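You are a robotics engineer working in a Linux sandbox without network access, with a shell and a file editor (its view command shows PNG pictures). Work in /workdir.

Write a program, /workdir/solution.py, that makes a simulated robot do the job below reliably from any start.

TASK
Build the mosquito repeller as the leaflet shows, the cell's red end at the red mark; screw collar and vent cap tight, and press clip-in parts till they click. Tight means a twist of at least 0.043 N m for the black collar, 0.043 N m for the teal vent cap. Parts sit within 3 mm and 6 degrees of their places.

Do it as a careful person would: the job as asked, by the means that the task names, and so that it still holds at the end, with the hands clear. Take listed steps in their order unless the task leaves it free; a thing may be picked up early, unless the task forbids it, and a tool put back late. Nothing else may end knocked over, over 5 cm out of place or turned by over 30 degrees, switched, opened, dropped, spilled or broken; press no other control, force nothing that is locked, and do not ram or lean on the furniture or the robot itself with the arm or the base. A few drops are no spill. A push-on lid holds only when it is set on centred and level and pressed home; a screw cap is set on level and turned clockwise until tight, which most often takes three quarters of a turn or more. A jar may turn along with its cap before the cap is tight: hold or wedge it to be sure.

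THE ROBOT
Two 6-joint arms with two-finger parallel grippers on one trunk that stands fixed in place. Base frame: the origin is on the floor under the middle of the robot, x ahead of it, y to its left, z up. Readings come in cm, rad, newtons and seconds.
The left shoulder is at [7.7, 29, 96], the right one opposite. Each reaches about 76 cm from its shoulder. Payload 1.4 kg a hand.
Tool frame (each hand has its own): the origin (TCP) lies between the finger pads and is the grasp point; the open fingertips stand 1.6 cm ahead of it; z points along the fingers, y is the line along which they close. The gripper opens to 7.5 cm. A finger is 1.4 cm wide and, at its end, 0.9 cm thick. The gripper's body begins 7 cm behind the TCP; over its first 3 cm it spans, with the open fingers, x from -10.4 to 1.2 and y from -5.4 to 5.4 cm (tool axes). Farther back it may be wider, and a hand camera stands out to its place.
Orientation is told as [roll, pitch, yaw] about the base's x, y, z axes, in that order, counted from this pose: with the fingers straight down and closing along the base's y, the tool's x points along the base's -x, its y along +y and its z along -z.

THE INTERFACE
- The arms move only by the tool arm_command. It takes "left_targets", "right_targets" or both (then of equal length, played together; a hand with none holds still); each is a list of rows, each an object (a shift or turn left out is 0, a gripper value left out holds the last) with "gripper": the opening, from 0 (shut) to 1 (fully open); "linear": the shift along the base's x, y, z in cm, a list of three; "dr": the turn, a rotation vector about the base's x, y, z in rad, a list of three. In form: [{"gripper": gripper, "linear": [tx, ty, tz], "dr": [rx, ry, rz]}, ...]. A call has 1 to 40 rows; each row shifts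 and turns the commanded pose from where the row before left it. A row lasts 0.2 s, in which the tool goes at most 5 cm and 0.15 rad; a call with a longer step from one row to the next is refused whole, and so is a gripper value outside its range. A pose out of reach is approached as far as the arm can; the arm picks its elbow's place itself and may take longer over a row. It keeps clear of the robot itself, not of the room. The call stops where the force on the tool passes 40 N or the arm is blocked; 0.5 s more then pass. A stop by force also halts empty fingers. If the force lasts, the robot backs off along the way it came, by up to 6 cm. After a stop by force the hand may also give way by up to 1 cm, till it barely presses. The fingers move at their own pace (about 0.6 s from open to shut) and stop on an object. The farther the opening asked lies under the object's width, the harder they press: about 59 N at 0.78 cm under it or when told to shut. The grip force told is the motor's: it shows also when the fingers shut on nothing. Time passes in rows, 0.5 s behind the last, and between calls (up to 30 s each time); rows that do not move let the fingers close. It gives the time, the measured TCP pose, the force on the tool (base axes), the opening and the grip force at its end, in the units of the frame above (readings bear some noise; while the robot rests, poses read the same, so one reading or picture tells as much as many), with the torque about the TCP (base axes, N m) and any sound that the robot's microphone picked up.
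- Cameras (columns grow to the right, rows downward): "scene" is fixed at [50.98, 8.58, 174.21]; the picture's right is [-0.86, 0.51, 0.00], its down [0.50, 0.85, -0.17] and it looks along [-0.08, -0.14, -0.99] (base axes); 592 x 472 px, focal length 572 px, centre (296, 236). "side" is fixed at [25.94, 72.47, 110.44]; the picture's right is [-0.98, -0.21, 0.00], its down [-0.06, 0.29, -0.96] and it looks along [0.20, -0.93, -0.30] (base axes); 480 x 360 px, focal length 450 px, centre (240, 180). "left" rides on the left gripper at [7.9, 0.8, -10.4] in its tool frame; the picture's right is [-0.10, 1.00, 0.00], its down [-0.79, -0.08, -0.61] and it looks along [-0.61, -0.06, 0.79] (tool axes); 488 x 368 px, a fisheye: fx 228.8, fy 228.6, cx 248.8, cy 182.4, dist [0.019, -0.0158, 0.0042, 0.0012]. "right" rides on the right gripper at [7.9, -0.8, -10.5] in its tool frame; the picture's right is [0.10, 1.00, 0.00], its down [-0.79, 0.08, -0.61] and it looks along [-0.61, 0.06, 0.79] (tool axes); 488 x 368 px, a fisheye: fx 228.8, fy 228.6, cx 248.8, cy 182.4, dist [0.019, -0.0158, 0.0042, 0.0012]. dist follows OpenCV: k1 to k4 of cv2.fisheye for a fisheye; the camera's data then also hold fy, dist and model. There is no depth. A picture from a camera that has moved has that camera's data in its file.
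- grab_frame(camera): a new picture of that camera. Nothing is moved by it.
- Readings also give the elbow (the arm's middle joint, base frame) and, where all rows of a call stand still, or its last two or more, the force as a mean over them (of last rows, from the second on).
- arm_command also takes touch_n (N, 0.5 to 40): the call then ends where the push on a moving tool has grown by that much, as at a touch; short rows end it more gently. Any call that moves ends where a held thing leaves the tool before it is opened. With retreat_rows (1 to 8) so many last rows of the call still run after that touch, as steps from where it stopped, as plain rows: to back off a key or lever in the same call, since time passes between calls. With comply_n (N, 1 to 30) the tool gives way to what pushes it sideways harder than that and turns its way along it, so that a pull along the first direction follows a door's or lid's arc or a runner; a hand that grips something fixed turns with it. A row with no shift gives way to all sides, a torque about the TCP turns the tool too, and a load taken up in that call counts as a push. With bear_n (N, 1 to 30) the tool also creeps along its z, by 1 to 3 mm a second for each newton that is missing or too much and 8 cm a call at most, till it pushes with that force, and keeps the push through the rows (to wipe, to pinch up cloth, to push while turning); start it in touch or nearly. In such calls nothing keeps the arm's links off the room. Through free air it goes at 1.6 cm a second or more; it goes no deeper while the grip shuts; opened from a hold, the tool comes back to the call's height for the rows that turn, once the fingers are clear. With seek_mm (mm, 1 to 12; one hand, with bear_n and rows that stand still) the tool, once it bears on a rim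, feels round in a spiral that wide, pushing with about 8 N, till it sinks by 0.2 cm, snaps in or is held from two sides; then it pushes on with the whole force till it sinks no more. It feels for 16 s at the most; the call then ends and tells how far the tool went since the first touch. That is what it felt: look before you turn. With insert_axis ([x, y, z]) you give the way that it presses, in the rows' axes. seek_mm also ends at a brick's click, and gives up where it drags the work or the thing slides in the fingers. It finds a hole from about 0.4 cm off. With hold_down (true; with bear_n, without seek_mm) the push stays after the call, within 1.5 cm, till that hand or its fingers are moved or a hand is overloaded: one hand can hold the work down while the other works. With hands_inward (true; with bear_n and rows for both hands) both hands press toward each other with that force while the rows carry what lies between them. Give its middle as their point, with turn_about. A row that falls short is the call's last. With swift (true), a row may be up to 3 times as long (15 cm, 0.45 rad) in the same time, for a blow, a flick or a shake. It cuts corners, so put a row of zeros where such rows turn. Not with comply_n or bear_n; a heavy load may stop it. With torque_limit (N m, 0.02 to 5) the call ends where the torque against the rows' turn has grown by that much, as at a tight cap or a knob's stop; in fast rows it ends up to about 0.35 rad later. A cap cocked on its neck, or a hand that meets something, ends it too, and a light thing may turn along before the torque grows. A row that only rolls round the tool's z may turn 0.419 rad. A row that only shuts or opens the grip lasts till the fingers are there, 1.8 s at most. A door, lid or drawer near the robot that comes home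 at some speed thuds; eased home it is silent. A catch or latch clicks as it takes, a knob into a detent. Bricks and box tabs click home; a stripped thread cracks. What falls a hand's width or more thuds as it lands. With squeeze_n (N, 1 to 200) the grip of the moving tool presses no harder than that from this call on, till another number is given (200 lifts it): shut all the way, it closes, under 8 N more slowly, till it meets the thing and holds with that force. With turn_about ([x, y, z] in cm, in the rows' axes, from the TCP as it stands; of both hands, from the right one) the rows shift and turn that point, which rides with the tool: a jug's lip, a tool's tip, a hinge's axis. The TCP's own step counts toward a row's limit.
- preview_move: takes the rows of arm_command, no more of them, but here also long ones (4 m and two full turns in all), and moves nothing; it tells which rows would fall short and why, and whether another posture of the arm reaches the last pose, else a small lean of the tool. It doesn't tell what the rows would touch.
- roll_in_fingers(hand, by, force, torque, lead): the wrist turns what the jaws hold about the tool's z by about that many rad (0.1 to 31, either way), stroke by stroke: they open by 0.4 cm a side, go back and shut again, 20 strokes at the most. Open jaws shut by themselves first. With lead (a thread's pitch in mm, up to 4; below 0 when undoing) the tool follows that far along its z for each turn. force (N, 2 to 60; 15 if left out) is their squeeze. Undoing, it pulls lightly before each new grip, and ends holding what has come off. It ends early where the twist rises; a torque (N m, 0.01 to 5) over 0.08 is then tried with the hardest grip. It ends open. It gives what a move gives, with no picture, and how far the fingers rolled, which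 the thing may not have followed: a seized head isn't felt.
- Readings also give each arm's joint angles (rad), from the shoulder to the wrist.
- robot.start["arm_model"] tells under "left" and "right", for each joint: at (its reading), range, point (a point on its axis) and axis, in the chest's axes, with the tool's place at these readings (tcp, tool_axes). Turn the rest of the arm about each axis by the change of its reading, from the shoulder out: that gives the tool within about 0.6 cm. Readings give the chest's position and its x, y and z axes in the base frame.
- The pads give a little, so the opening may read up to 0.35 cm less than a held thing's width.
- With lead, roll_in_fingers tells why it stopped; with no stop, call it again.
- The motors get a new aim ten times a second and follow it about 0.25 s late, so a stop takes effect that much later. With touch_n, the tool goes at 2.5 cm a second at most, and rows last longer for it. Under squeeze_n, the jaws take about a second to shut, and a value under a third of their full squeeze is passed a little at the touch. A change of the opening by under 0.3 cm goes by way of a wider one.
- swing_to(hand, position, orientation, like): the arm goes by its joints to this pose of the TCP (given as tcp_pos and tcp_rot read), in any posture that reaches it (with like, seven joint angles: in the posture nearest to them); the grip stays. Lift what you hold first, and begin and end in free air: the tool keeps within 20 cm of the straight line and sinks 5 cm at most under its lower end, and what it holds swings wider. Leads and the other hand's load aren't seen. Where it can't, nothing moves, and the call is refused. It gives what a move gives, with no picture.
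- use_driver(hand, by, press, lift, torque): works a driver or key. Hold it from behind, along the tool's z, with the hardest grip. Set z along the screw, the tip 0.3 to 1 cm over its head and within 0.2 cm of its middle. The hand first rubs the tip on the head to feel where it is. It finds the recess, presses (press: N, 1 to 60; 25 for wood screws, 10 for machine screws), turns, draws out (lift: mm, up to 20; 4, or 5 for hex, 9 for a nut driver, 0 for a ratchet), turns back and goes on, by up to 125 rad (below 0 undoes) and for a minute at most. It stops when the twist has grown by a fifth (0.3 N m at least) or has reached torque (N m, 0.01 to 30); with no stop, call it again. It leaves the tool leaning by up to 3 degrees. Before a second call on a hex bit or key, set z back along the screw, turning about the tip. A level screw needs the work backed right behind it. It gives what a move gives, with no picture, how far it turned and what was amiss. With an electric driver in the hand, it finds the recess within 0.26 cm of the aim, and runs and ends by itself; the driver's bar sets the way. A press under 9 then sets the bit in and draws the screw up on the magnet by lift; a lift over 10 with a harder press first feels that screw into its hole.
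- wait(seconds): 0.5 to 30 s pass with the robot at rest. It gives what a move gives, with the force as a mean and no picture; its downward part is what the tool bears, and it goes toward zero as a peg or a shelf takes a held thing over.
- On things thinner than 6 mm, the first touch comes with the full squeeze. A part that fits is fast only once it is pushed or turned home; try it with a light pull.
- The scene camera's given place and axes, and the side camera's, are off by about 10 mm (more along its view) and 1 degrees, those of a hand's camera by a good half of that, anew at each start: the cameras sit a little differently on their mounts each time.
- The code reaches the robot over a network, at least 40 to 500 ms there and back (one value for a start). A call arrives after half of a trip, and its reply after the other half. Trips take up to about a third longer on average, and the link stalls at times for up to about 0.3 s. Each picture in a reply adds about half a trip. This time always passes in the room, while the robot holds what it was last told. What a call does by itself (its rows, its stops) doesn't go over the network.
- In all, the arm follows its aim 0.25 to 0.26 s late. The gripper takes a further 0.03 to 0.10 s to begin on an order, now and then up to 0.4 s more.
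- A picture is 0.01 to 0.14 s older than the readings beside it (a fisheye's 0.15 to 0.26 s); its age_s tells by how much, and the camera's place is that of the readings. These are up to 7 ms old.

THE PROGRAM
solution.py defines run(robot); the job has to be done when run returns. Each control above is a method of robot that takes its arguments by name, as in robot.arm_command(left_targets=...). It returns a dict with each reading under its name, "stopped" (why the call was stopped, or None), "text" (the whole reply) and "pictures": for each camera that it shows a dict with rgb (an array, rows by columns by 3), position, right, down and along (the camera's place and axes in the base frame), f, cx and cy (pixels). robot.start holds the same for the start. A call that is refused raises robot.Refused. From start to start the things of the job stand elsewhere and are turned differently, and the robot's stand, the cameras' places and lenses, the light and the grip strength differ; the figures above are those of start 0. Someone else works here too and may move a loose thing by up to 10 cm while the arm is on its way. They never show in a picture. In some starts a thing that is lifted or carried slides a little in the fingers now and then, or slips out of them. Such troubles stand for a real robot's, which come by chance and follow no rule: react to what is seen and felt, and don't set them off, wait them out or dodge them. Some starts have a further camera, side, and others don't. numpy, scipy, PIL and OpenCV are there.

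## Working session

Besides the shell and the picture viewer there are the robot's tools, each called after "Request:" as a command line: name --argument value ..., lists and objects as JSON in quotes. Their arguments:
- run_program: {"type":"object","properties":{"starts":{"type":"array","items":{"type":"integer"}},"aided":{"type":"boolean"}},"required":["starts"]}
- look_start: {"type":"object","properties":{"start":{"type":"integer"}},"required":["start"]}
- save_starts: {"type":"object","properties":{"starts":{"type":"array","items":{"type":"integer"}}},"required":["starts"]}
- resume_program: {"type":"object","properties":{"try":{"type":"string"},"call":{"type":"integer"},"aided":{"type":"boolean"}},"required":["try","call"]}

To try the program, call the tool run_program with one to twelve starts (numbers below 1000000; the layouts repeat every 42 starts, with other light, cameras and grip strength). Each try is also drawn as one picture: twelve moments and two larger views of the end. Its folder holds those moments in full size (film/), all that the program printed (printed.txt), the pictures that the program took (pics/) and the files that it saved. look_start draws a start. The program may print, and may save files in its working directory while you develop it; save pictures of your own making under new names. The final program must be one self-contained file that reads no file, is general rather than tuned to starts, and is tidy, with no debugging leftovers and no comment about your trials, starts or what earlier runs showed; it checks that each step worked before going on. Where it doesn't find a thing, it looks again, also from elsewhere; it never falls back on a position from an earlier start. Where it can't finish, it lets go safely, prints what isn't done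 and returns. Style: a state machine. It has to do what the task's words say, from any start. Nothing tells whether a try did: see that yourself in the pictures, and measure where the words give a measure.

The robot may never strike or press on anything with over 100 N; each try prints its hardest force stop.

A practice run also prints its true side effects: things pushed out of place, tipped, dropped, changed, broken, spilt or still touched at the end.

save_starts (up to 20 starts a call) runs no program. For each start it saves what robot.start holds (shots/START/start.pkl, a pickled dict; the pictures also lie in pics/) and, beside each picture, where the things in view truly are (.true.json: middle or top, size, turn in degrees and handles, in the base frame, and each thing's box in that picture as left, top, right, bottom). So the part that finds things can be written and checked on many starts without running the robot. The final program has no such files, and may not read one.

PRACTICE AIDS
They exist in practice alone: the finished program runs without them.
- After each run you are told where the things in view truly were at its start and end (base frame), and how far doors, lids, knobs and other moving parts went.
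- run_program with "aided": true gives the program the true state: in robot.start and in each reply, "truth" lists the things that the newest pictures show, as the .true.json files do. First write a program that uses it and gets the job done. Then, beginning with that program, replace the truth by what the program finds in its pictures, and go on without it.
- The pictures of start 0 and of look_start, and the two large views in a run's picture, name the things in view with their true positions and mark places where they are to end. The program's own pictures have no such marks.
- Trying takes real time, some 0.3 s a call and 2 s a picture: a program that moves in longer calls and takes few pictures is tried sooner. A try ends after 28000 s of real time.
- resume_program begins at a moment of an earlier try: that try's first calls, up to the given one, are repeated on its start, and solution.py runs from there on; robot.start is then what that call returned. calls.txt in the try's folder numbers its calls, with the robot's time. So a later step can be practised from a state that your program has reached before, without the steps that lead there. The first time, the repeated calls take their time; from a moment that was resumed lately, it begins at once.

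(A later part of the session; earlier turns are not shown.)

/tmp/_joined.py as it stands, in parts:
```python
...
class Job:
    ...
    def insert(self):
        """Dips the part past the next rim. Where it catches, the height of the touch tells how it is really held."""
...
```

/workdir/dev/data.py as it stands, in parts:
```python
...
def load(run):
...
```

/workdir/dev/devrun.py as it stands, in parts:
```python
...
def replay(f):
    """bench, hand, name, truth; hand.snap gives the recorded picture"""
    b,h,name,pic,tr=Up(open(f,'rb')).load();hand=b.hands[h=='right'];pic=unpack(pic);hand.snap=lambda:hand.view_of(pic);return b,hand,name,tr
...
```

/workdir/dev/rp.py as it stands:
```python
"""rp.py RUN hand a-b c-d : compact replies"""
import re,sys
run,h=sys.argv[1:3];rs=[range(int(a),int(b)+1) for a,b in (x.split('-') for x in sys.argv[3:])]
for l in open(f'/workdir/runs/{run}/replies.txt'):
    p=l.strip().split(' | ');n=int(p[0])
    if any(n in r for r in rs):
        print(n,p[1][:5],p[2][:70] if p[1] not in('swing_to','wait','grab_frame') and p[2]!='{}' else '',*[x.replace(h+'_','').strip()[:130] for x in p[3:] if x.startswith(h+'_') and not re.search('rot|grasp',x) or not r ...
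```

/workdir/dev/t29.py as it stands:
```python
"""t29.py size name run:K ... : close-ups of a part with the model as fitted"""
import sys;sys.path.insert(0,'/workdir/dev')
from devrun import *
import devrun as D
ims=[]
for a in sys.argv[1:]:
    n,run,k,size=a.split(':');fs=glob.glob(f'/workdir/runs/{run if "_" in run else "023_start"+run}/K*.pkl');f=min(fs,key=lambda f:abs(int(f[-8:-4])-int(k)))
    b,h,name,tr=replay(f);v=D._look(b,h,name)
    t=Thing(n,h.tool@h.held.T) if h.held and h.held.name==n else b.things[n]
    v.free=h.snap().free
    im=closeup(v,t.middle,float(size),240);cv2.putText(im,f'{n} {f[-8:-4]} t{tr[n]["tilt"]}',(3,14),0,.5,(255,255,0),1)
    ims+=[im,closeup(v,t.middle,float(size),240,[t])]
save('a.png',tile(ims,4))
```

```bash
cd /workdir; export OMP_NUM_THREADS=1; cat dev/t24.py dev/t26.py; for r in 3 36 9 25 19; do echo "== $r"; grep -n -A4 "PICK.*lens" runs/023_start$r/log.txt | cut -c1-110 | head -14; done; python3 - <<E
import json,glob
for f in glob.glob('/workdir/shots/1/pics/*scene*.true.json'):
    for t in json.load(open(f))['things']: print({k:v for k,v in t.items() if k not in('box',)})
E
```

```text
"""t24.py RUN name a-b : truth of a part at each look"""
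import sys;sys.path.insert(0,'/workdir/dev')
from devrun import *
a,b_=map(int,sys.argv[3].split('-'));n=sys.argv[2]
for f in sorted(glob.glob(f'/workdir/runs/{sys.argv[1]}/K*.pkl')):
    k=int(f[-8:-4])
    if a<=k<=b_:
        b,h,name,tr=replay(f);t=tr.get(n)
        if t: print(k,h.name[0],name,'held' if h.held else '',f"{np.round(t['centre'],2)} z{t['foot_top_z'][0]-75:.2f}-{t['foot_top_z'][1]-75:.2f} t{t['tilt']} y{t['yaw']} w{h.width}")
if len(sys.argv)>4: print(t)
"""t26.py RUN part a-b : offset from the seat before and after each look, and the truth"""
import sys;sys.path.insert(0,'/workdir/dev')
from devrun import *
import devrun as D
a,b_=map(int,sys.argv[3].split('-'));n=sys.argv[2]
for f in sorted(glob.glob(f'/workdir/runs/{sys.argv[1]}/K*.pkl')):
    k=int(f[-8:-4])
    if a<=k<=b_:
        b,h,name,tr=replay(f);t=tr.get(n)
        if not h.held: continue
        def off():
            S=seat_poses(n,b.things[PARTS[n].carrier])[0];x=unit(h.tool[:3,0]*[1,1,0]);y=np.cross(x,EZ)
            d=apply(h.tool@h.held.T,h.held.shape.middle)-apply(S,h.held.shape.middle);return np.array([d@x,d@y,d[2]])*10,S,x,y
        o0=off()[0];D._look(b,h,name);o1,S,x,y=off()
        d=np.array(t['centre'])-tr['foot']['centre']-(apply(S,h.held.shape.middle)-b.things['foot'].middle)
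        print(k,f1(o0),f1(o1),'true',f1(np.array([d@x,d@y,d[2]])*10),'t',t['tilt'],'r%.1f/%.1f'%(b.things[name].rating,h.held.rating),'fric',np.round(np.ptp(h.friction,axis=0)*500).astype(int))
== 3
37:PICK #339 lens right stop tilt=26 6.37 t=715
38:PICK #370 lens left final tilt=0 1.13 t=786
39-INSERT #389 [0.5 -0.2 7.6] r1.3/0.6 5.83 2.10 z2.5-4.4 t10 y-37
40-INSERT #401 [1.3 -0.3 8.4] r1.3/0.5 5.61 2.07 z2.4-4.2 t10 y-37
41-  routine 21s the left tool went since the first touch: [-0.03, -0.02, -0.11]
42-INSERT #417 [1.1 -0.5 8.1] r1.3/0.5 5.61 2.07 z2.3-4.2 t10 y-37
--
51:PICK #478 lens left final tilt=0 1.13 t=1031
52-INSERT #507 [0.8 0.0 8.3] r1.2/0.8 5.80 2.00 z2.8-4.6 t9 y-6
53-PRESS #513 [-2.3 0.8 1.7] r1.3/0.9 6.09 1.91 z2.2-4.1 t10 y-6
54-CHECK #520 5.49 2.00 z1.8-4.0 t41 y6
55-  seen lens 0.27 err 0.06 [0.0 0.5 0.3 -0.1 -0.1 0.0]
--
60:PICK #560 lens left final tilt=4 1.98 t=1193
== 36
27:PICK #262 lens right stop tilt=0 4.65 t=490
28:PICK #293 lens left final tilt=0 1.14 t=554
29-INSERT #326 [0.9 -0.2 7.7] r1.1/0.6 5.68 1.60 z2.3-4.1 t8 y168
30-INSERT #340 [0.8 0.2 7.1] r1.0/0.8 5.75 2.01 z2.4-4.2 t8 y169
31-PRESS #346 [0.6 1.0 -0.3] r1.0/0.9 5.75 2.01 z1.7-3.5 t8 y169
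32-   !!  heard: snap
== 9
20:PICK #203 lens right stop tilt=0 5.64 t=395
21:PICK #230 lens left final tilt=0 2.13 t=440
22-INSERT #266 [1.4 0.2 7.8] r1.2/0.9 5.60 2.16 z2.5-4.3 t8 y50
23-INSERT #282 [1.3 0.5 7.5] r1.2/0.7 5.72 1.88 z2.4-4.2 t8 y50
24-PRESS #288 [-0.9 1.0 0.7] r1.2/1.0 5.81 1.92 z1.7-3.5 t8 y50
25-   !!  heard: snap
== 25
36:PICK #359 lens right stop tilt=40 17.60 t=812
37:PICK #390 lens right stop tilt=26 6.35 t=889
38:PICK #417 lens left final tilt=0 1.14 t=948
39-INSERT #460 [-0.1 0.1 7.8] r1.1/0.8 5.76 2.12 z2.8-4.6 t9 y-61
40-INSERT #490 [-0.6 -0.0 4.3] r1.1/0.7 5.90 1.84 z2.2-4.0 t9 y-61
41-PRESS #496 [-0.2 -0.9 -2.5] r1.1/0.9 5.89 1.94 z1.7-3.5 t9 y-61
42-   !!  heard: snap
== 19
23:PICK #252 lens right final tilt=10 1.85 t=568
24-INSERT #280 [0.4 0.6 8.1] r1.1/0.6 5.66 2.00 z2.7-4.3 t0 y74
25-   !!  heard: snap
26-CHECK #286 5.80 1.99 z1.8-3.4 t0 y74
27-  seen lens 1.00 err 0.11 [0.3 0.6 -0.5 3.6 -2.1 -0.0]
{'name': 'weighted heater foot', 'centre': [34.1, 18.2, 76.6], 'size': [15.2, 10.0, 3.2], 'yaw': 111.0, 'tilt': 0, 'foot_top_z': [75.0, 78.2]}
{'name': 'green heater cell', 'centre': [44.8, -23.5, 77.1], 'size': [1.8, 1.8, 6.5], 'yaw': -90.0, 'tilt': 90, 'foot_top_z': [76.2, 78.0]}
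{'name': 'amber refill', 'centre': [27.5, 4.6, 77.7], 'size': [3.6, 3.0, 5.4], 'yaw': -18.0, 'tilt': 0, 'foot_top_z': [75.0, 80.4]}
{'name': 'beige wick', 'centre': [46.0, -17.0, 79.4], 'size': [0.7, 0.7, 8.5], 'yaw': -90.0, 'tilt': 0, 'foot_top_z': [75.2, 83.7]}
{'name': 'teal cell cover', 'centre': [37.3, -33.5, 75.9], 'size': [2.7, 8.8, 1.9], 'yaw': 108.0, 'tilt': 0, 'foot_top_z': [75.0, 76.9]}
{'name': 'white wick holder', 'centre': [48.9, 10.0, 75.7], 'size': [1.7, 1.6, 1.4], 'yaw': -8.0, 'tilt': 0, 'foot_top_z': [75.0, 76.4]}
{'name': 'black collar', 'centre': [30.5, -13.5, 77.5], 'size': [2.7, 2.6, 2.2], 'yaw': 90.0, 'tilt': 0, 'foot_top_z': [76.4, 78.6]}
{'name': 'white heater shell', 'centre': [46.8, -9.7, 80.1], 'size': [5.6, 5.0, 7.4], 'yaw': -165.0, 'tilt': 0, 'foot_top_z': [76.4, 83.8]}
{'name': 'brown heating ring', 'centre': [38.8, -10.7, 77.1], 'size': [2.9, 2.8, 2.2], 'yaw': -90.0, 'tilt': 0, 'foot_top_z': [76.0, 78.2]}
{'name': 'teal vent cap', 'centre': [37.2, -0.6, 77.6], 'size': [5.0, 4.8, 2.4], 'yaw': -147.0, 'tilt': 0, 'foot_top_z': [76.4, 78.8]}
{'name': 'orange button cap', 'centre': [43.1, 5.8, 75.8], 'size': [1.8, 1.8, 1.6], 'yaw': 127.0, 'tilt': 0, 'foot_top_z': [75.0, 76.6]}
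{'name': 'green lamp lens', 'centre': [46.5, -30.8, 75.8], 'size': [1.3, 1.3, 1.6], 'yaw': 176.0, 'tilt': 0, 'foot_top_z': [75.0, 76.6]}
{'name': 'grey parts pad', 'centre': [38.8, -12.5, 75.7], 'size': [29.0, 22.4, 1.4], 'yaw': -90.0, 'tilt': 0, 'foot_top_z': [75.0, 76.4]}
{'name': 'mosquito repeller leaflet', 'centre': [61.5, -3.0, 88.3], 'size': [42.0, 19.3, 26.5], 'yaw': -90.0, 'tilt': 0, 'foot_top_z': [75.0, 101.5]}
```

```bash
cd /workdir; export OMP_NUM_THREADS=1; python3 dev/t26.py 023_start3 lens 370-402; python3 dev/t26.py 023_start36 lens 293-346;python3 dev/t26.py 023_start9 lens 230-290; python3 dev/t26.py 023_start25 lens 417-496; python3 dev/rp.py 023_start9 left 236-266 | cut -c1-170
```

```text
382 [1.3 -1.6 22.8] [-0.9 0.1 23.9] true [-0.5 -0.0 23.9] t 0 r1.3/0.9 fric [ 8 28 13 13 15 11]
385 [-0.4 0.6 8.8] [-1.3 -0.7 9.1] true [-1.1 -1.2 9.8] t 9 r1.3/0.8 fric [ 8 27 13 13 15 11]
389 [-0.6 -0.3 7.8] [-0.5 -0.3 7.6] true [-0.2 -0.9 7.8] t 10 r1.3/0.6 fric [ 8 28 13 12 16 11]
394 [-0.0 0.1 3.4] [-0.5 0.1 3.6] true [-0.2 -0.9 3.8] t 10 r1.3/0.9 fric [ 8 28 13 12 16 11]
397 [0.2 -0.2 6.4] [0.3 0.1 6.2] true [-0.4 0.1 4.8] t 10 r1.3/1.0 fric [ 8 28 13 12 16 11]
400 [-0.6 -0.4 8.2] [-0.8 -0.9 8.3] true [-2.1 -1.5 6.8] t 10 r1.3/0.5 fric [ 8 28 12 12 16 11]
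307 [0.3 -1.6 26.2] [-1.2 -4.8 27.6] true [-0.5 -5.7 27.1] t 1 r1.2/0.8 fric [10 25 15 13 11 13]
310 [1.0 2.0 8.4] [1.5 1.0 8.4] true [2.2 0.6 8.1] t 1 r1.2/0.7 fric [10 24 14 13 11 12]
315 [-1.0 -0.3 7.2] [1.3 0.5 10.1] true [-0.8 -0.7 7.1] t 0 r1.2/0.6 fric [10 24 14 13 11 12]
321 [-1.0 -0.9 8.2] [-2.0 -2.3 8.4] true [-2.4 -3.5 6.0] t 9 r1.1/0.6 fric [10 24 14 14 11 13]
331 [0.9 -0.4 7.1] [-0.5 -3.6 8.4] true [-0.4 -4.4 6.1] t 9 r0.9/0.9 fric [ 9 24 15 15 13 13]
334 [-1.9 -4.2 6.7] [-2.0 -4.0 6.6] true [-1.2 -5.1 6.2] t 9 r1.0/0.9 fric [ 9 24 15 15 13 13]
339 [-0.7 -0.5 7.0] [-1.2 -1.2 7.0] true [-0.1 -1.5 7.2] t 8 r1.0/0.8 fric [ 9 25 14 14 13 13]
345 [-0.7 0.7 0.4] [-1.0 0.2 0.6] true [0.6 -0.9 0.2] t 8 r1.0/0.9 fric [ 9 25 14 14 13 13]
246 [2.4 -1.2 24.4] [2.6 -2.6 25.3] true [3.3 -3.1 25.0] t 1 r1.1/1.0 fric [ 7 26 12 12 11 13]
249 [-0.9 1.1 9.1] [0.6 1.1 8.9] true [1.2 0.6 9.0] t 8 r1.2/0.7 fric [ 7 25 13 12 12 13]
257 [0.0 -1.1 7.6] [1.5 -0.9 7.5] true [1.6 -1.4 8.0] t 8 r1.2/0.8 fric [ 7 19 15 13 11 13]
262 [0.2 -1.2 7.7] [-2.2 -2.1 7.9] true [-1.1 -2.0 8.0] t 8 r1.2/0.9 fric [ 7 19 15 12 12 13]
271 [0.9 0.3 4.9] [2.6 0.8 4.9] true [3.5 0.1 5.0] t 8 r1.2/0.8 fric [ 6 18 15 12 12 13]
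274 [3.0 -0.1 7.2] [3.1 -0.3 7.3] true [3.7 -0.9 7.0] t 8 r1.2/0.8 fric [ 6 18 15 12 12 13]
279 [-0.1 -1.2 7.3] [-0.3 -1.4 7.3] true [-0.3 -1.8 7.0] t 8 r1.2/0.7 fric [ 8 17 16 11 13 13]
287 [-0.4 0.4 0.5] [-0.7 0.0 0.9] true [-0.5 -0.9 0.0] t 8 r1.2/1.0 fric [ 8 17 16 12 14 13]
435 [-0.9 -1.8 16.4] [-1.8 -1.0 16.4] true [-0.1 -0.9 18.5] t 4 r1.2/0.9 fric [ 8 30 20 15 14 13]
438 [-1.0 -2.6 5.2] [-0.0 -3.2 4.8] true [1.1 -2.6 7.4] t 9 r1.1/0.8 fric [ 7 29 19 14 15 13]
446 [-0.8 1.3 6.9] [-1.2 2.1 7.1] true [0.6 2.2 9.4] t 9 r1.1/0.8 fric [ 7 31 15 10 15 11]
454 [0.3 -0.7 3.5] [1.2 -2.0 2.9] true [3.0 -1.4 5.4] t 9 r1.1/0.8 fric [ 7 29 11  8 15 11]
465 [1.6 -2.7 2.7] [1.2 -0.9 3.7] true [2.9 -0.5 6.4] t 9 r1.1/0.8 fric [ 7 30  6  7 15 10]
468 [3.1 -1.8 7.9] [3.1 -2.0 7.3] true [3.1 -2.5 7.4] t 9 r1.1/0.8 fric [ 7 30  6  7 15 10]
476 [0.7 -1.0 6.5] [0.8 -1.6 6.5] true [1.0 -1.7 6.4] t 9 r1.1/0.8 fric [ 8 31  9 10 14 11]
484 [-0.5 0.4 6.2] [0.1 -0.0 6.1] true [-0.2 0.2 6.3] t 9 r1.1/0.7 fric [ 8 30  8  8 15 11]
495 [0.3 -0.3 1.4] [-0.7 0.1 2.5] true [-0.2 0.1 2.3] t 9 r1.1/0.9 fric [ 8 30  7  6 14 11]
236 wait  tcp_pos: [38.1, -4.02, 79.61] ft_force: [-1.6, 1.9, 1.0] mean force: [-1.15, 1.87, 0.15] ft_torque: [-0.07, -0.01, -0.01] gripper_width: 3.59
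237 grab_  taken
238 arm_c  tcp_pos: [37.99, -4.15, 79.31] ft_force: [0.7, 0.0, 0.0] ft_torque: [0.01, 0.02, 0.0] gripper_width: 3.59
239 arm_c  tcp_pos: [37.92, -4.02, 79.3] ft_force: [-5.3, 4.1, -1.0] ft_torque: [-0.08, -0.03, -0.01] gripper_width: 3.59
240 arm_c  tcp_pos: [37.97, -4.13, 79.34] ft_force: [-2.3, 2.7, 0.1] ft_torque: [0.0, 0.0, -0.04] gripper_width: 3.59
241 arm_c  tcp_pos: [37.92, -4.02, 79.23] ft_force: [-3.2, 3.9, -0.7] ft_torque: [0.03, -0.01, -0.02] gripper_width: 3.59
242 arm_c {'squeeze_n': 40} tcp_pos: [37.95, -4.05, 79.23] ft_force: [-2.7, 1.8, -0.3] mean force: [-2.06, 1.95, -0.06] ft_torque: [-0.04, -0.02, -0.01] gripper_width: 1.
243 arm_c  tcp_pos: [37.86, -3.98, 80.87] ft_force: [-0.8, 0.5, -2.3] ft_torque: [0.01, -0.05, 0.02] gripper_width: 1.16
244 arm_c  tcp_pos: [31.33, 27.77, 81.63] ft_force: [0.2, -1.5, -0.4] ft_torque: [0.0, -0.01, -0.02] gripper_width: 1.16
245 wait  tcp_pos: [31.33, 27.78, 81.63] ft_force: [-1.1, -1.8, 0.3] mean force: [-0.36, -1.2, 0.25] ft_torque: [0.05, 0.0, -0.02] gripper_width: 1.16
246 grab_  taken
247 arm_c  tcp_pos: [30.93, 28.1, 80.05] ft_force: [1.1, 0.0, -0.6] ft_torque: [0.02, 0.03, 0.04] gripper_width: 1.16
248 wait  tcp_pos: [30.93, 28.09, 80.05] ft_force: [1.5, 0.8, -0.8] mean force: [1.65, -0.07, -0.39] ft_torque: [0.03, 0.06, 0.0] gripper_width: 1.16
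249 grab_  taken
250 arm_c  tcp_pos: [31.35, 28.28, 80.16] ft_force: [-0.5, 0.2, 0.4] ft_torque: [-0.02, 0.03, 0.04] gripper_width: 1.16
251 arm_c  tcp_pos: [31.07, 28.12, 79.79] ft_force: [-1.7, 0.6, -0.7] ft_torque: [-0.03, 0.01, 0.0] gripper_width: 1.16
252 arm_c  tcp_pos: [31.17, 28.1, 80.07] ft_force: [-1.0, -0.9, 0.6] ft_torque: [-0.04, -0.01, -0.02] gripper_width: 1.16
253 arm_c  tcp_pos: [31.0, 28.05, 79.81] ft_force: [-0.1, 0.8, -0.7] ft_torque: [0.04, 0.0, -0.04] gripper_width: 1.16
254 arm_c  tcp_pos: [31.16, 28.1, 80.02] ft_force: [-0.9, 0.8, -0.3] ft_torque: [-0.02, 0.01, 0.0] gripper_width: 1.16
255 arm_c  tcp_pos: [31.1, 28.03, 79.9] ft_force: [-1.6, -0.8, -0.4] ft_torque: [0.01, -0.03, 0.02] gripper_width: 1.16
256 wait  tcp_pos: [31.11, 28.03, 79.9] ft_force: [0.6, -0.4, -1.6] mean force: [-0.31, -0.29, -1.07] ft_torque: [0.02, 0.01, -0.03] gripper_width: 1.16
257 grab_  taken
258 arm_c  tcp_pos: [31.08, 28.05, 79.88] ft_force: [0.6, 0.5, 0.0] ft_torque: [-0.04, 0.03, -0.01] gripper_width: 1.16
259 arm_c  tcp_pos: [31.0, 28.28, 79.92] ft_force: [-0.5, -0.3, 0.1] ft_torque: [-0.02, 0.06, -0.03] gripper_width: 1.16
260 arm_c  tcp_pos: [31.13, 28.29, 79.93] ft_force: [0.1, 0.5, -1.2] ft_torque: [0.0, 0.03, -0.03] gripper_width: 1.16
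261 wait  tcp_pos: [31.13, 28.27, 79.93] ft_force: [0.4, 0.6, 0.3] mean force: [-0.22, 0.71, -0.8] ft_torque: [-0.04, 0.0, -0.03] gripper_width: 1.16
262 grab_  taken
263 arm_c  tcp_pos: [31.17, 27.96, 80.01] ft_force: [-2.0, -0.2, 1.0] ft_torque: [-0.01, -0.01, -0.01] gripper_width: 1.16
264 arm_c  tcp_pos: [31.07, 27.93, 79.8] ft_force: [-0.2, -0.7, -1.3] ft_torque: [0.05, 0.0, 0.03] gripper_width: 1.16
265 arm_c  tcp_pos: [31.03, 27.97, 79.91] ft_force: [-0.1, -0.9, -0.1] ft_torque: [-0.01, 0.04, 0.0] gripper_width: 1.16
266 arm_c  tcp_pos: [31.11, 27.95, 79.92] ft_force: [-0.9, -0.8, 0.3] ft_torque: [0.03, 0.05, -0.02] gripper_width: 1.16
```

```bash
cd /workdir; export OMP_NUM_THREADS=1; python3 dev/t29.py lens:9:246:1.6 lens:9:249:1.6 lens:3:382:1.6 lens:3:385:1.6 lens:19:272:1.6 lens:25:435:1.6; for r in 3:339-370 36:262-293 9:203-230 25:359-440 19:252-286; do echo == $r; python3 dev/t24.py 023_start${r%:*} lens ${r#*:} | grep held; done
```

```text
== 3:339-370
357 r None held [45.   0.3 78.2] z2.40-4.00 t1 y35.0 w1.15
== 36:262-293
279 r None held [32.7 -3.6 78.6] z2.80-4.40 t1 y71.0 w1.15
== 9:203-230
216 r None held [37.8 -4.5 78.7] z2.90-4.50 t0 y142.0 w1.14
== 25:359-440
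376 r None held [40.3 -7.5 79. ] z3.10-4.90 t99 y-168.0 w1.16
403 r None held [39.7 -7.3 78.5] z2.60-4.40 t7 y-32.0 w1.16
435 l foot held [53.  15.3 79.5] z3.60-5.30 t4 y-158.0 w1.13
438 l foot held [52.8 15.4 78.4] z2.40-4.30 t9 y-159.0 w1.15
== 19:252-286
266 r foot held [30.5  8.9 79.9] z4.00-5.70 t1 y-59.0 w1.15
269 r foot held [30.6  9.1 78.9] z3.10-4.70 t0 y-59.0 w1.15
277 r foot held [30.9  9.  78.5] z2.70-4.30 t0 y-59.0 w1.15
280 r foot held [30.8  9.1 78.5] z2.70-4.30 t0 y-59.0 w1.15
```

View /workdir/v/a.png

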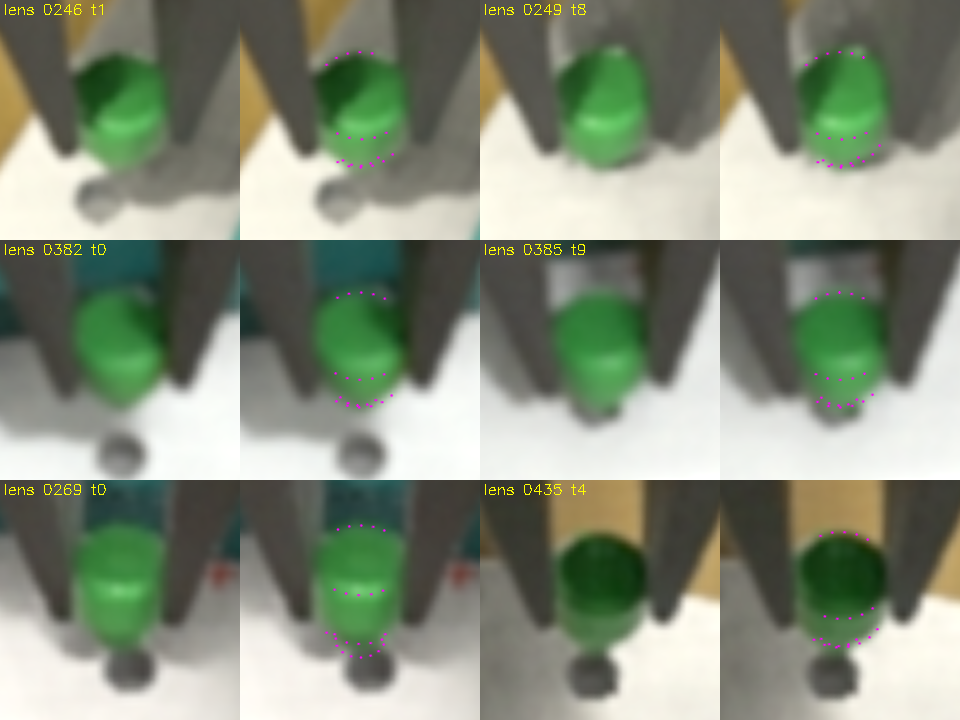

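```bash
cd /workdir; export OMP_NUM_THREADS=1; grep -n -B7 -A5 "pop" runs/023_start9/log.txt | cut -c1-120 | head -70; grep -n -A22 "PICK.*shell" runs/023_start36/log.txt | cut -c1-120 | head -32; grep -h -B1 -A0 "heard.*pop" runs/023_start{9,36}/replies.txt | cut -d'|' -f1 | tr '\n' ' '
```

```text
102-RECOVER #1144
103-  search ring 0.38 [-0.8 1.8 1.0] tilt 90/33 yaw 121/-149.0
104-  search ring 0.48 [0.4 -0.6 2.4] tilt 45/33 yaw -153/-149.0
105-PICK #1184 ring left final tilt=33 2.13 t=2336
106-INSERT #1209 [0.6 0.2 17.9] r0.9/0.9 -3.76 -0.05 z10.4-12.7 t1 y-180
107-INSERT #1230 [0.2 -0.2 5.5] r1.0/0.9 -3.67 -0.01 z9.2-11.4 t1 y179
108-   !!  heard: snap
109:   !!  heard: pop
110-INSERT #1249 [0.2 -0.2 5.3] r0.6/0.9 -3.76 -0.05 z8.9-11.2 t1 y178
111-   !! stopped in row 2 (left hand): it sank and bears again, or is held from two sides
112-  routine 19s the left tool went since the first touch: [0.07, 0.01, -0.11]
113-INSERT #1273 [-3.5 -1.1 6.3] r0.8/0.7 -3.58 0.26 z9.1-11.4 t2 y176
114-INSERT #1287 [-2.6 -0.5 5.7] r0.8/0.8 -3.58 0.26 z9.0-11.3 t2 y176
--
123-INSERT #1374 [1.0 -0.1 5.6] r0.6/0.6 -3.71 -0.14 z9.6-11.9 t1 y179
124-PRESS #1380 [0.0 2.4 -2.5] r0.8/0.5 -3.63 -0.32 z8.9-11.2 t2 y177
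125-   !!  heard: snap
126-CHECK #1387 -3.67 -0.01 z8.8-11.0 t0 y177
127-  seen ring 0.78 err 0.14 [0.5 0.0 0.9 -1.0 -1.6 -0.4]
128-PICK #1395 cap left final tilt=25 1.45 t=2734
129-INSERT #1419 [0.4 -0.1 7.0] r0.9/1.0 -3.80 0.04 z9.8-12.4 t2 y-173
130:   !!  heard: pop
131-SCREW #1424 [-0.0 0.9 4.7] r0.8/1.0 -3.58 0.04 z9.7-12.1 t1 y-173
132-   !! stopped in row 5 (left hand): the held thing left the tool
133-the left arm did not get through: stopped in row 5 (left hand): the held thing left the tool; the commanded pose is 
134-RECOVER #1455
135-  twists 0.06 0.04 0.11 0.08 0.05 0.08 0.07 0.06 0.12 0.13 0.19
65:PICK #724 shell left final tilt=0 1.29 t=1383
66-INSERT #758 [0.7 -0.0 22.3] r1.3/1.1 -3.61 -0.08 z4.6-12.2 t1 y0
67-INSERT #773 [0.9 -0.6 9.1] r1.3/1.0 -3.61 -0.08 z3.3-10.9 t1 y0
68-   !!  heard: snap
69-CHECK #779 -3.62 0.02 z2.4-9.8 t0 y0
70-  seen shell 1.10 err 0.11 [-0.1 -0.8 0.3 -0.5 0.1 -0.3]
71-PICK #788 ring left final tilt=0 0.67 t=1510
72-INSERT #820 [0.4 0.2 17.4] r1.0/0.8 -3.51 -0.07 z10.5-12.7 t0 y-180
73-INSERT #841 [0.6 -0.6 6.1] r0.9/0.8 -3.61 -0.08 z9.3-11.6 t0 y-180
74-   !!  heard: snap, pop
75-PRESS #847 [-0.0 0.5 -0.4] r0.9/0.8 -3.61 -0.08 z8.8-11.0 t0 y-180
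76-CHECK #854 -3.61 -0.08 z8.8-11.0 t0 y177
77-  seen ring 0.90 err 0.18 [-0.6 0.4 1.2 2.0 0.0 -0.1]
78-the heating ring is not home yet
79-PICK #856 ring left final tilt=2 0.68 t=1636
80-INSERT #892 [0.6 -0.6 18.5] r0.4/0.7 -3.91 -0.11 z10.3-12.6 t1 y-179
81-INSERT #913 [-0.0 1.1 10.1] r0.5/0.7 -3.74 0.21 z9.6-11.8 t1 y-180
82-INSERT #935 [0.3 -0.8 4.6] r0.7/0.7 -3.52 0.03 z9.5-11.7 t0 y-180
83-PRESS #941 [-0.3 -1.4 -3.2] r0.9/0.6 -3.62 0.02 z8.8-11.0 t0 y-180
84-CHECK #948 -3.62 0.02 z8.8-11.0 t0 y-180
85-  seen ring 0.82 err 0.17 [0.2 0.0 1.1 -1.7 0.2 0.1]
86-the heating ring is not home yet
87-PICK #950 ring left final tilt=1 0.68 t=1804
1231  1232  -- 1419  1420  -- 202  203  -- 216  217  -- 842  843  -- 1080  1081  -- 1149  1150  -- 1180  1181  -- 1199  1200  
```

```bash
cd /workdir; export OMP_NUM_THREADS=1; python3 dev/rp.py 023_start9 left 1229-1236 1418-1424| cut -c1-190;  python3 dev/rp.py 023_start36 left 840-848 773-777 200-204 215-218| cut -c1-190; python3 dev/t24.py 023_start9 shell 1100-1440 | awk 'NR%2' | cut -c1-90;  python3 dev/t24.py 023_start36 shell 779-900 | cut -c1-90
```

```text
1229 arm_c  tcp_pos: [40.3, 25.78, 87.57] ft_force: [1.4, -0.1, -0.4] ft_torque: [-0.03, 0.02, -0.01] gripper_width: 2.69
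1230 arm_c  tcp_pos: [40.3, 25.81, 87.57] ft_force: [-0.2, -0.4, -0.1] ft_torque: [0.0, 0.0, -0.01] gripper_width: 2.69
1231 arm_c  tcp_pos: [40.21, 25.8, 87.18] ft_force: [-3.3, 0.3, 2.4] ft_torque: [-0.01, 0.02, -0.02] gripper_width: 2.69 heard: snap
1232 arm_c  tcp_pos: [40.21, 25.76, 87.21] ft_force: [-3.4, 1.4, 0.7] ft_torque: [-0.02, -0.03, -0.02] gripper_width: 2.69 heard: pop
1233 wait  tcp_pos: [40.21, 25.76, 87.21] ft_force: [-3.6, 0.9, -0.6] mean force: [-2.43, 0.1, -0.88] ft_torque: [-0.03, 0.0, -0.01] gripper_width: 2.69
1234 grab_  taken
1235 arm_c  tcp_pos: [40.25, 25.75, 87.23] ft_force: [1.0, 1.3, -0.9] ft_torque: [-0.01, 0.05, 0.0] gripper_width: 2.69
1236 wait  tcp_pos: [40.25, 25.75, 87.23] ft_force: [1.5, -0.6, -0.9] mean force: [0.79, 0.2, -0.93] ft_torque: [0.01, 0.07, 0.01] gripper_width: 2.69
1418 wait  tcp_pos: [40.32, 25.9, 87.58] ft_force: [0.3, 0.7, -0.3] mean force: [0.3, 0.03, -0.29] ft_torque: [0.01, 0.0, 0.03] gripper_width: 4.9
1419 grab_  taken
1420 arm_c  tcp_pos: [40.27, 25.99, 87.31] ft_force: [-5.0, -0.1, 4.5] ft_torque: [0.07, -0.1, 0.0] gripper_width: 4.87 heard: pop
1421 arm_c  tcp_pos: [40.28, 25.98, 87.28] ft_force: [0.8, -0.8, 9.0] mean force: [0.8, -0.15, 8.52] ft_torque: [0.05, -0.07, -0.08] gripper_width: 4.87
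1422 arm_c  tcp_pos: [40.27, 25.98, 87.35] ft_force: [-0.6, 0.2, 0.8] ft_torque: [0.02, -0.05, -0.02] gripper_width: 4.87
1423 wait  tcp_pos: [40.27, 25.98, 87.36] ft_force: [0.0, -0.2, 0.9] mean force: [-0.37, 0.17, 0.51] ft_torque: [-0.04, -0.03, -0.02] gripper_width: 4.87
1424 grab_  taken
200 arm_c {'bear_n': 8, 'seek_mm': 6, 'insert_axis': [0, 0, -1]} tcp_pos: [34.75, 20.66, 79.26] ft_force: [0.3, 0.3, 3.9] mean force: [-1.24, 0.61, 4.55] ft_torque: [-0.19, -0.29, 0.01] grip
201 swing  tcp_pos: [34.72, 20.65, 79.28] ft_force: [-0.7, 1.0, 0.6] ft_torque: [-0.19, -0.23, 0.04] gripper_width: 2.6
202 arm_c  tcp_pos: [34.63, 20.65, 79.28] ft_force: [-2.9, 1.9, -1.5] ft_torque: [-0.17, -0.17, -0.02] gripper_width: 2.6
203 arm_c  tcp_pos: [34.68, 20.65, 79.28] ft_force: [0.0, 0.0, -0.5] mean force: [-0.6, 0.16, -0.58] ft_torque: [-0.04, 0.01, 0.01] gripper_width: 3.4 heard: pop
204 arm_c  tcp_pos: [34.76, 20.63, 81.93] ft_force: [-0.3, 0.7, -2.2] ft_torque: [-0.04, 0.04, -0.03] gripper_width: 3.4
215 arm_c  tcp_pos: [34.79, 20.69, 79.4] ft_force: [-1.4, 1.0, 0.1] ft_torque: [0.0, -0.04, 0.0] gripper_width: 3.83
216 arm_c {'squeeze_n': 40} tcp_pos: [34.82, 20.61, 79.39] ft_force: [2.0, -1.5, -0.2] mean force: [-0.72, 0.35, 0.5] ft_torque: [-0.02, -0.01, 0.02] gripper_width: 2.6 heard: snap
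217 arm_c  tcp_pos: [34.96, 20.6, 81.42] ft_force: [-0.9, 0.4, -2.7] ft_torque: [0.0, -0.04, 0.02] gripper_width: 2.6 heard: pop
218 arm_c  tcp_pos: [35.22, 20.49, 82.53] ft_force: [2.4, -1.4, -1.2] ft_torque: [0.01, 0.04, 0.02] gripper_width: 2.6
773 grab_  taken
774 arm_c  tcp_pos: [33.82, 14.59, 82.85] ft_force: [-2.9, 0.7, 1.1] ft_torque: [0.02, 0.01, 0.01] gripper_width: 4.94
775 arm_c  tcp_pos: [33.81, 14.64, 82.55] ft_force: [0.8, 0.2, 7.0] mean force: [0.2, 0.49, 6.29] ft_torque: [-0.12, -0.03, -0.07] gripper_width: 4.94 heard: snap
776 arm_c  tcp_pos: [33.84, 14.55, 82.62] ft_force: [-0.3, 0.7, -0.8] ft_torque: [-0.29, -0.25, -0.04] gripper_width: 4.94
777 arm_c  tcp_pos: [33.85, 14.53, 82.63] ft_force: [0.1, 0.8, -0.7] ft_torque: [-0.19, -0.27, 0.04] gripper_width: 4.94
840 arm_c  tcp_pos: [34.02, 14.77, 87.26] ft_force: [1.7, -1.0, -0.1] ft_torque: [0.03, -0.01, 0.0] gripper_width: 2.74
841 arm_c  tcp_pos: [33.99, 14.73, 87.27] ft_force: [1.9, -0.6, -1.2] ft_torque: [0.04, 0.0, -0.02] gripper_width: 2.74
842 arm_c  tcp_pos: [33.92, 14.78, 86.79] ft_force: [-1.8, 1.2, 2.7] ft_torque: [0.07, 0.05, -0.01] gripper_width: 2.74
843 arm_c  tcp_pos: [33.94, 14.79, 86.64] ft_force: [3.3, -1.0, 9.6] mean force: [2.37, -0.48, 8.52] ft_torque: [-0.01, -0.09, 0.01] gripper_width: 2.74 heard: snap, pop
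844 arm_c  tcp_pos: [33.97, 14.78, 86.71] ft_force: [2.0, -0.1, 1.9] ft_torque: [-0.02, -0.07, 0.01] gripper_width: 2.74
845 wait  tcp_pos: [33.97, 14.77, 86.71] ft_force: [1.4, -0.4, 0.0] mean force: [0.76, -0.44, 0.7] ft_torque: [0.02, 0.0, 0.01] gripper_width: 2.74
846 grab_  taken
847 arm_c  tcp_pos: [33.95, 14.82, 86.61] ft_force: [3.6, -1.6, 10.0] mean force: [2.9, -0.65, 9.35] ft_torque: [0.07, 0.02, -0.02] gripper_width: 2.73
848 arm_c  tcp_pos: [33.92, 14.81, 86.56] ft_force: [0.6, 0.6, 13.4] mean force: [1.25, 0.14, 12.79] ft_torque: [0.07, 0.0, -0.01] gripper_width: 2.73
1106 l shell  [40.2 25.9 81.1] z2.40-9.80 t0 y154.0 w7.4
1112 l None  [40.2 25.9 81.1] z2.40-9.80 t0 y154.0 w7.4
1119 r None  [40.2 25.9 81.1] z2.40-9.80 t0 y154.0 w4.98
1125 r None  [40.2 25.9 81.1] z2.40-9.80 t0 y154.0 w4.98
1132 l None  [40.2 25.9 81.1] z2.40-9.80 t0 y154.0 w7.4
1138 l None  [40.2 25.9 81.1] z2.40-9.80 t0 y154.0 w7.4
1144 l None  [40.2 25.9 81.1] z2.40-9.80 t0 y154.0 w7.4
1152 l None  [40.2 25.9 81.1] z2.40-9.80 t0 y154.0 w7.4
1159 r None  [40.2 25.9 81.1] z2.40-9.80 t0 y154.0 w4.98
1165 r None  [40.2 25.9 81.1] z2.40-9.80 t0 y154.0 w4.98
1172 l None  [40.2 25.9 81.1] z2.40-9.80 t0 y154.0 w7.4
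1178 l None  [40.2 25.9 81.1] z2.40-9.80 t0 y154.0 w7.4
1184 l None  [40.2 25.9 81.1] z2.40-9.80 t0 y154.0 w7.4
1191 l ring  [40.2 25.9 81.1] z2.40-9.80 t0 y154.0 w5.32
1200 l shell held [40.2 25.9 81.1] z2.40-9.80 t0 y154.0 w2.68
1214 l shell held [40.2 25.9 81.1] z2.40-9.80 t0 y154.0 w2.69
1224 l shell held [40.2 25.9 81.1] z2.40-9.80 t0 y154.0 w2.69
1237 l shell held [40.2 25.9 81.1] z2.40-9.90 t0 y154.0 w2.69
1254 l shell held [40.3 25.9 81.1] z2.40-9.90 t1 y153.0 w2.68
1267 l shell held [40.2 25.8 81.4] z2.60-10.20 t1 y153.0 w2.71
1281 l shell held [40.2 25.8 81.3] z2.50-10.10 t1 y153.0 w2.71
1304 l ring  [40.3 25.8 81.1] z2.40-9.80 t0 y153.0 w5.28
1310 l ring  [40.3 25.8 81.1] z2.40-9.80 t0 y153.0 w5.28
1323 l shell held [40.4 25.5 82.7] z3.90-11.50 t2 y156.0 w2.76
1335 l shell held [40.1 25.5 82. ] z3.20-10.90 t2 y156.0 w2.76
1346 l shell held [40.3 25.5 81.9] z3.20-10.70 t1 y156.0 w2.76
1360 l shell held [40.5 25.6 82. ] z3.20-10.70 t1 y155.0 w2.75
1379 l shell held [40.3 26.  81.2] z2.40-10.00 t3 y154.0 w2.72
1392 l None  [40.3 25.9 81.1] z2.40-9.80 t0 y153.0 w5.3
1398 l cap  [40.3 25.9 81.1] z2.40-9.80 t0 y153.0 w7.27
1413 l shell held [40.3 25.9 81.1] z2.40-9.80 t0 y153.0 w4.9
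1419 l shell held [40.3 25.9 81.1] z2.40-9.80 t0 y153.0 w4.9
781 l shell  [34.1 15.  81.1] z2.40-9.80 t0 y84.0 w7.42
785 r None  [34.1 15.  81.1] z2.40-9.80 t0 y84.0 w3.05
788 r None  [34.1 15.  81.1] z2.40-9.80 t0 y84.0 w3.05
792 l ring  [34.1 15.  81.1] z2.40-9.80 t0 y84.0 w5.24
795 l ring  [34.1 15.  81.1] z2.40-9.80 t0 y84.0 w5.24
803 l shell held [34.1 15.  81.1] z2.40-9.80 t0 y84.0 w2.74
806 l shell held [34.1 15.  81.1] z2.40-9.80 t0 y84.0 w2.74
814 l shell held [34.1 15.  81.1] z2.40-9.80 t0 y84.0 w2.74
825 l shell held [34.1 15.  81.1] z2.40-9.80 t0 y84.0 w2.74
827 l shell held [34.1 15.  81.1] z2.40-9.80 t0 y84.0 w2.74
835 l shell held [34.1 15.  81.1] z2.40-9.80 t0 y84.0 w2.74
846 l shell held [34.1 15.  81.1] z2.40-9.80 t0 y84.0 w2.74
856 l ring  [34.1 15.  81.1] z2.40-9.80 t0 y84.0 w5.18
859 l ring  [34.1 15.  81.1] z2.40-9.80 t0 y84.0 w5.18
862 l ring  [34.1 15.  81.1] z2.40-9.80 t0 y84.0 w5.18
870 l shell held [33.9 14.8 84.1] z5.40-12.90 t1 y87.0 w2.66
873 l shell held [33.8 14.9 82.6] z3.80-11.30 t1 y87.0 w2.66
881 l shell held [33.9 14.7 82.6] z3.90-11.40 t1 y87.0 w2.66
889 l shell held [34.1 14.7 82.6] z3.90-11.40 t0 y87.0 w2.66
897 l shell held [33.8 14.9 82. ] z3.20-10.80 t2 y87.0 w2.66
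899 l shell held [33.8 14.9 82. ] z3.20-10.80 t2 y87.0 w2.66
```

```bash
cd /workdir; export OMP_NUM_THREADS=1; cat > dev/t30.py <<'E'
"""t30.py RUN a-b names : truth yaws/z of several parts per look"""
import sys;sys.path.insert(0,'/workdir/dev')
from devrun import *
a,b_=map(int,sys.argv[2].split('-'));last=None
for f in sorted(glob.glob(f'/workdir/runs/{sys.argv[1]}/K*.pkl')):
    k=int(f[-8:-4])
    if a<=k<=b_:
        b,h,name,tr=replay(f)
        s=' | '.join(f"{n} {tr[n]['centre'][0]} {tr[n]['centre'][1]} z{tr[n]['foot_top_z'][0]-75:.1f} t{tr[n]['tilt']} y{tr[n]['yaw']:.0f}" for n in sys.argv[3:] if n in tr)
        if s!=last: print(k,'H' if h.held else ' ',s)
        last=s
E
python3 dev/t30.py 023_start36 779-960 foot shell ring;  python3 dev/t30.py 023_start9 1200-1470 foot shell ring cap; grep -h "heard" runs/023_start36/replies.txt | sed 's/ arm_command.*heard//' | tr '\n' ';'; echo; sed -n 1,200p runs/023_start36/printed.txt | tail -5; ls runs/023_start36 | grep -v "^[KLc]"
```

```text
781   foot 34.5 18.6 z0.0 t0 y84 | shell 34.1 15.0 z2.4 t0 y84 | ring 33.8 -10.7 z1.0 t0 y-90
803 H foot 34.5 18.6 z0.0 t0 y84 | shell 34.1 15.0 z2.4 t0 y84 | ring 33.8 14.8 z12.3 t0 y-97
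806 H foot 34.5 18.6 z0.0 t0 y84 | shell 34.1 15.0 z2.4 t0 y84 | ring 34.0 15.1 z10.5 t1 y-96
814 H foot 34.5 18.6 z0.0 t0 y84 | shell 34.1 15.0 z2.4 t0 y84 | ring 34.2 15.0 z10.5 t0 y-96
825 H foot 34.5 18.6 z0.0 t0 y84 | shell 34.1 15.0 z2.4 t0 y84 | ring 33.7 15.2 z9.3 t2 y-96
835 H foot 34.5 18.6 z0.0 t0 y84 | shell 34.1 15.0 z2.4 t0 y84 | ring 34.2 14.9 z9.4 t1 y-96
846 H foot 34.4 18.6 z0.0 t0 y84 | shell 34.1 15.0 z2.4 t0 y84 | ring 34.1 15.0 z8.8 t0 y-96
856   foot 34.4 18.6 z0.0 t0 y84 | shell 34.1 15.0 z2.4 t0 y84 | ring 34.1 15.0 z8.8 t0 y-99
870 H foot 34.4 18.6 z0.0 t0 y84 | shell 33.9 14.8 z5.4 t1 y87 | ring 34.0 14.8 z11.8 t1 y-95
873 H foot 34.4 18.6 z0.0 t0 y84 | shell 33.8 14.9 z3.8 t1 y87 | ring 33.8 14.9 z10.3 t1 y-95
881 H foot 34.4 18.6 z0.0 t0 y84 | shell 33.9 14.7 z3.9 t1 y87 | ring 34.0 14.7 z10.3 t1 y-95
889 H foot 34.4 18.6 z0.0 t0 y84 | shell 34.1 14.7 z3.9 t0 y87 | ring 34.1 14.7 z10.3 t0 y-95
897 H foot 34.4 18.6 z0.0 t0 y84 | shell 33.8 14.9 z3.2 t2 y87 | ring 33.9 14.8 z9.6 t2 y-95
899 H foot 34.4 18.6 z0.0 t0 y84 | shell 33.8 14.9 z3.2 t2 y87 | ring 33.9 14.8 z9.7 t2 y-95
907 H foot 34.5 18.6 z0.0 t0 y84 | shell 33.8 14.9 z3.2 t0 y87 | ring 33.8 14.9 z9.6 t0 y-96
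918 H foot 34.5 18.6 z0.0 t0 y84 | shell 34.0 14.9 z3.1 t1 y86 | ring 34.0 14.8 z9.5 t1 y-96
929 H foot 34.5 18.6 z0.0 t0 y84 | shell 34.1 15.0 z3.1 t0 y86 | ring 34.1 15.0 z9.5 t0 y-96
940 H foot 34.5 18.6 z0.0 t0 y84 | shell 34.1 15.0 z2.4 t0 y85 | ring 34.1 15.0 z8.8 t0 y-96
1200 H foot 37.0 27.5 z0.0 t0 y154 | shell 40.2 25.9 z2.4 t0 y154 | ring 40.2 26.0 z10.6 t1 y-26 | cap 42.9 13.4 z-0.4 t25 y-31
1208 H foot 37.0 27.5 z0.0 t0 y154 | shell 40.2 25.9 z2.4 t0 y154 | ring 40.3 25.9 z10.4 t1 y-26 | cap 42.9 13.4 z-0.4 t25 y-31
1214 H foot 37.0 27.5 z0.0 t0 y154 | shell 40.2 25.9 z2.4 t0 y154 | ring 40.0 25.9 z9.2 t1 y-26 | cap 42.9 13.4 z-0.4 t25 y-31
1216 H foot 37.0 27.5 z0.0 t0 y154 | shell 40.2 25.9 z2.4 t0 y154 | ring 40.0 25.9 z9.2 t1 y-27 | cap 42.9 13.4 z-0.4 t25 y-31
1224 H foot 37.0 27.5 z0.0 t0 y154 | shell 40.2 25.9 z2.4 t0 y154 | ring 40.3 25.9 z9.2 t1 y-26 | cap 42.9 13.4 z-0.4 t25 y-31
1234 H foot 37.0 27.5 z0.0 t0 y154 | shell 40.2 25.9 z2.4 t0 y154 | ring 40.2 25.8 z8.8 t1 y-27 | cap 42.9 13.4 z-0.4 t25 y-31
1237 H foot 37.0 27.5 z0.0 t0 y154 | shell 40.2 25.9 z2.4 t0 y154 | ring 40.2 25.8 z8.8 t0 y-27 | cap 42.9 13.4 z-0.4 t25 y-31
1245 H foot 37.0 27.5 z0.0 t0 y154 | shell 40.3 25.9 z2.5 t1 y154 | ring 40.4 25.9 z8.9 t1 y-27 | cap 42.9 13.4 z-0.4 t25 y-31
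1254 H foot 37.0 27.5 z0.0 t0 y154 | shell 40.3 25.9 z2.4 t1 y153 | ring 40.3 25.9 z8.8 t1 y-28 | cap 42.9 13.4 z-0.4 t25 y-31
1259 H foot 37.0 27.5 z0.0 t0 y154 | shell 40.3 25.9 z2.6 t0 y153 | ring 40.3 25.8 z9.0 t0 y-30 | cap 42.9 13.4 z-0.4 t25 y-31
1267 H foot 37.0 27.5 z0.0 t0 y154 | shell 40.2 25.8 z2.6 t1 y153 | ring 40.1 25.8 z9.1 t1 y-30 | cap 42.9 13.4 z-0.4 t25 y-31
1278 H foot 37.0 27.5 z0.0 t0 y154 | shell 40.2 25.8 z2.4 t1 y153 | ring 40.1 25.7 z8.9 t1 y-30 | cap 42.9 13.4 z-0.4 t25 y-31
1281 H foot 37.0 27.5 z0.0 t0 y154 | shell 40.2 25.8 z2.5 t1 y153 | ring 40.1 25.7 z9.0 t1 y-30 | cap 42.9 13.4 z-0.4 t25 y-31
1292 H foot 37.0 27.5 z0.0 t0 y154 | shell 40.2 25.8 z2.4 t2 y153 | ring 40.1 25.7 z8.9 t2 y-30 | cap 42.9 13.4 z-0.4 t25 y-31
1304   foot 37.0 27.4 z0.0 t0 y154 | shell 40.3 25.8 z2.4 t0 y153 | ring 40.3 25.8 z8.8 t0 y-30 | cap 42.9 13.4 z-0.4 t25 y-31
1320 H foot 37.0 27.4 z0.0 t0 y154 | shell 40.3 25.3 z5.3 t2 y156 | ring 40.3 25.4 z11.8 t2 y-27 | cap 42.9 13.4 z-0.4 t25 y-31
1323 H foot 37.0 27.4 z0.0 t0 y154 | shell 40.4 25.5 z3.9 t2 y156 | ring 40.4 25.6 z10.4 t2 y-26 | cap 42.9 13.4 z-0.4 t25 y-31
1326 H foot 37.0 27.4 z0.0 t0 y154 | shell 40.5 25.4 z3.8 t2 y156 | ring 40.5 25.5 z10.3 t2 y-27 | cap 42.9 13.4 z-0.4 t25 y-31
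1335 H foot 37.0 27.4 z0.0 t0 y154 | shell 40.1 25.5 z3.2 t2 y156 | ring 40.3 25.6 z9.7 t2 y-27 | cap 42.9 13.4 z-0.4 t25 y-31
1338 H foot 37.0 27.4 z0.0 t0 y154 | shell 40.2 25.5 z3.2 t2 y156 | ring 40.2 25.6 z9.7 t2 y-27 | cap 42.9 13.4 z-0.4 t25 y-31
1346 H foot 37.0 27.4 z0.0 t0 y154 | shell 40.3 25.5 z3.2 t1 y156 | ring 40.3 25.6 z9.6 t1 y-27 | cap 42.9 13.4 z-0.4 t25 y-31
1357 H foot 37.0 27.5 z0.0 t0 y154 | shell 40.4 25.6 z3.1 t2 y155 | ring 40.5 25.5 z9.5 t1 y-27 | cap 42.9 13.4 z-0.4 t25 y-31
1360 H foot 37.0 27.5 z0.0 t0 y154 | shell 40.5 25.6 z3.2 t1 y155 | ring 40.5 25.5 z9.6 t1 y-27 | cap 42.9 13.4 z-0.4 t25 y-31
1368 H foot 37.0 27.5 z0.0 t0 y154 | shell 40.3 26.0 z3.2 t1 y155 | ring 40.3 26.0 z9.6 t1 y-28 | cap 42.9 13.4 z-0.4 t25 y-31
1379 H foot 37.0 27.5 z0.0 t0 y154 | shell 40.3 26.0 z2.4 t3 y154 | ring 40.4 26.2 z8.9 t3 y-29 | cap 42.9 13.4 z-0.4 t25 y-31
1389   foot 37.0 27.5 z0.0 t0 y154 | shell 40.3 25.9 z2.4 t0 y153 | ring 40.3 25.9 z8.8 t0 y-29 | cap 42.9 13.4 z-0.4 t25 y-31
1413 H foot 37.0 27.5 z0.0 t0 y154 | shell 40.3 25.9 z2.4 t0 y153 | ring 40.3 25.9 z8.8 t0 y-29 | cap 40.1 25.5 z11.8 t2 y-20
1416 H foot 37.0 27.5 z0.0 t0 y154 | shell 40.3 25.9 z2.4 t0 y153 | ring 40.3 25.9 z8.8 t0 y-29 | cap 40.3 26.0 z10.0 t2 y-19
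1419 H foot 37.0 27.5 z0.0 t0 y154 | shell 40.3 25.9 z2.4 t0 y153 | ring 40.3 25.9 z8.8 t0 y-29 | cap 40.4 25.8 z9.8 t2 y-19
1424 H foot 37.1 27.5 z0.0 t0 y154 | shell 40.3 25.9 z2.4 t1 y153 | ring 40.3 25.9 z8.8 t1 y-29 | cap 40.3 25.9 z9.7 t1 y-19
1460   foot 37.3 28.3 z0.0 t0 y140 | shell 40.0 26.0 z2.5 t0 y140 | ring 40.0 26.0 z8.9 t0 y-43 | cap 40.0 26.0 z9.3 t0 y148
1470   foot 37.3 28.5 z0.0 t0 y136 | shell 39.9 26.1 z2.5 t0 y137 | ring 39.9 26.1 z8.9 t0 y-46 | cap 39.9 26.1 z9.3 t0 y145
200 |: snap | stopped in row 2 (left hand): it sank and bears again, or is held from two sides; the commanded pose is now the measured one;203 |: pop;216 |: snap;217 |: pop;249 |: snap | stopped in row 2 (left hand): it sank and bears again, or is held from two sides; the commanded pose is now the measured one;349 |: snap;399 |: snap;512 |: snap;775 |: snap;843 |: snap, pop;1081 |: pop;1084 |: snap;1150 |: snap, pop;1181 |: pop;1200 |: pop | stops so far: 1;
film
film.png
log.txt
pics
printed.txt
replies.txt
solution.py
```

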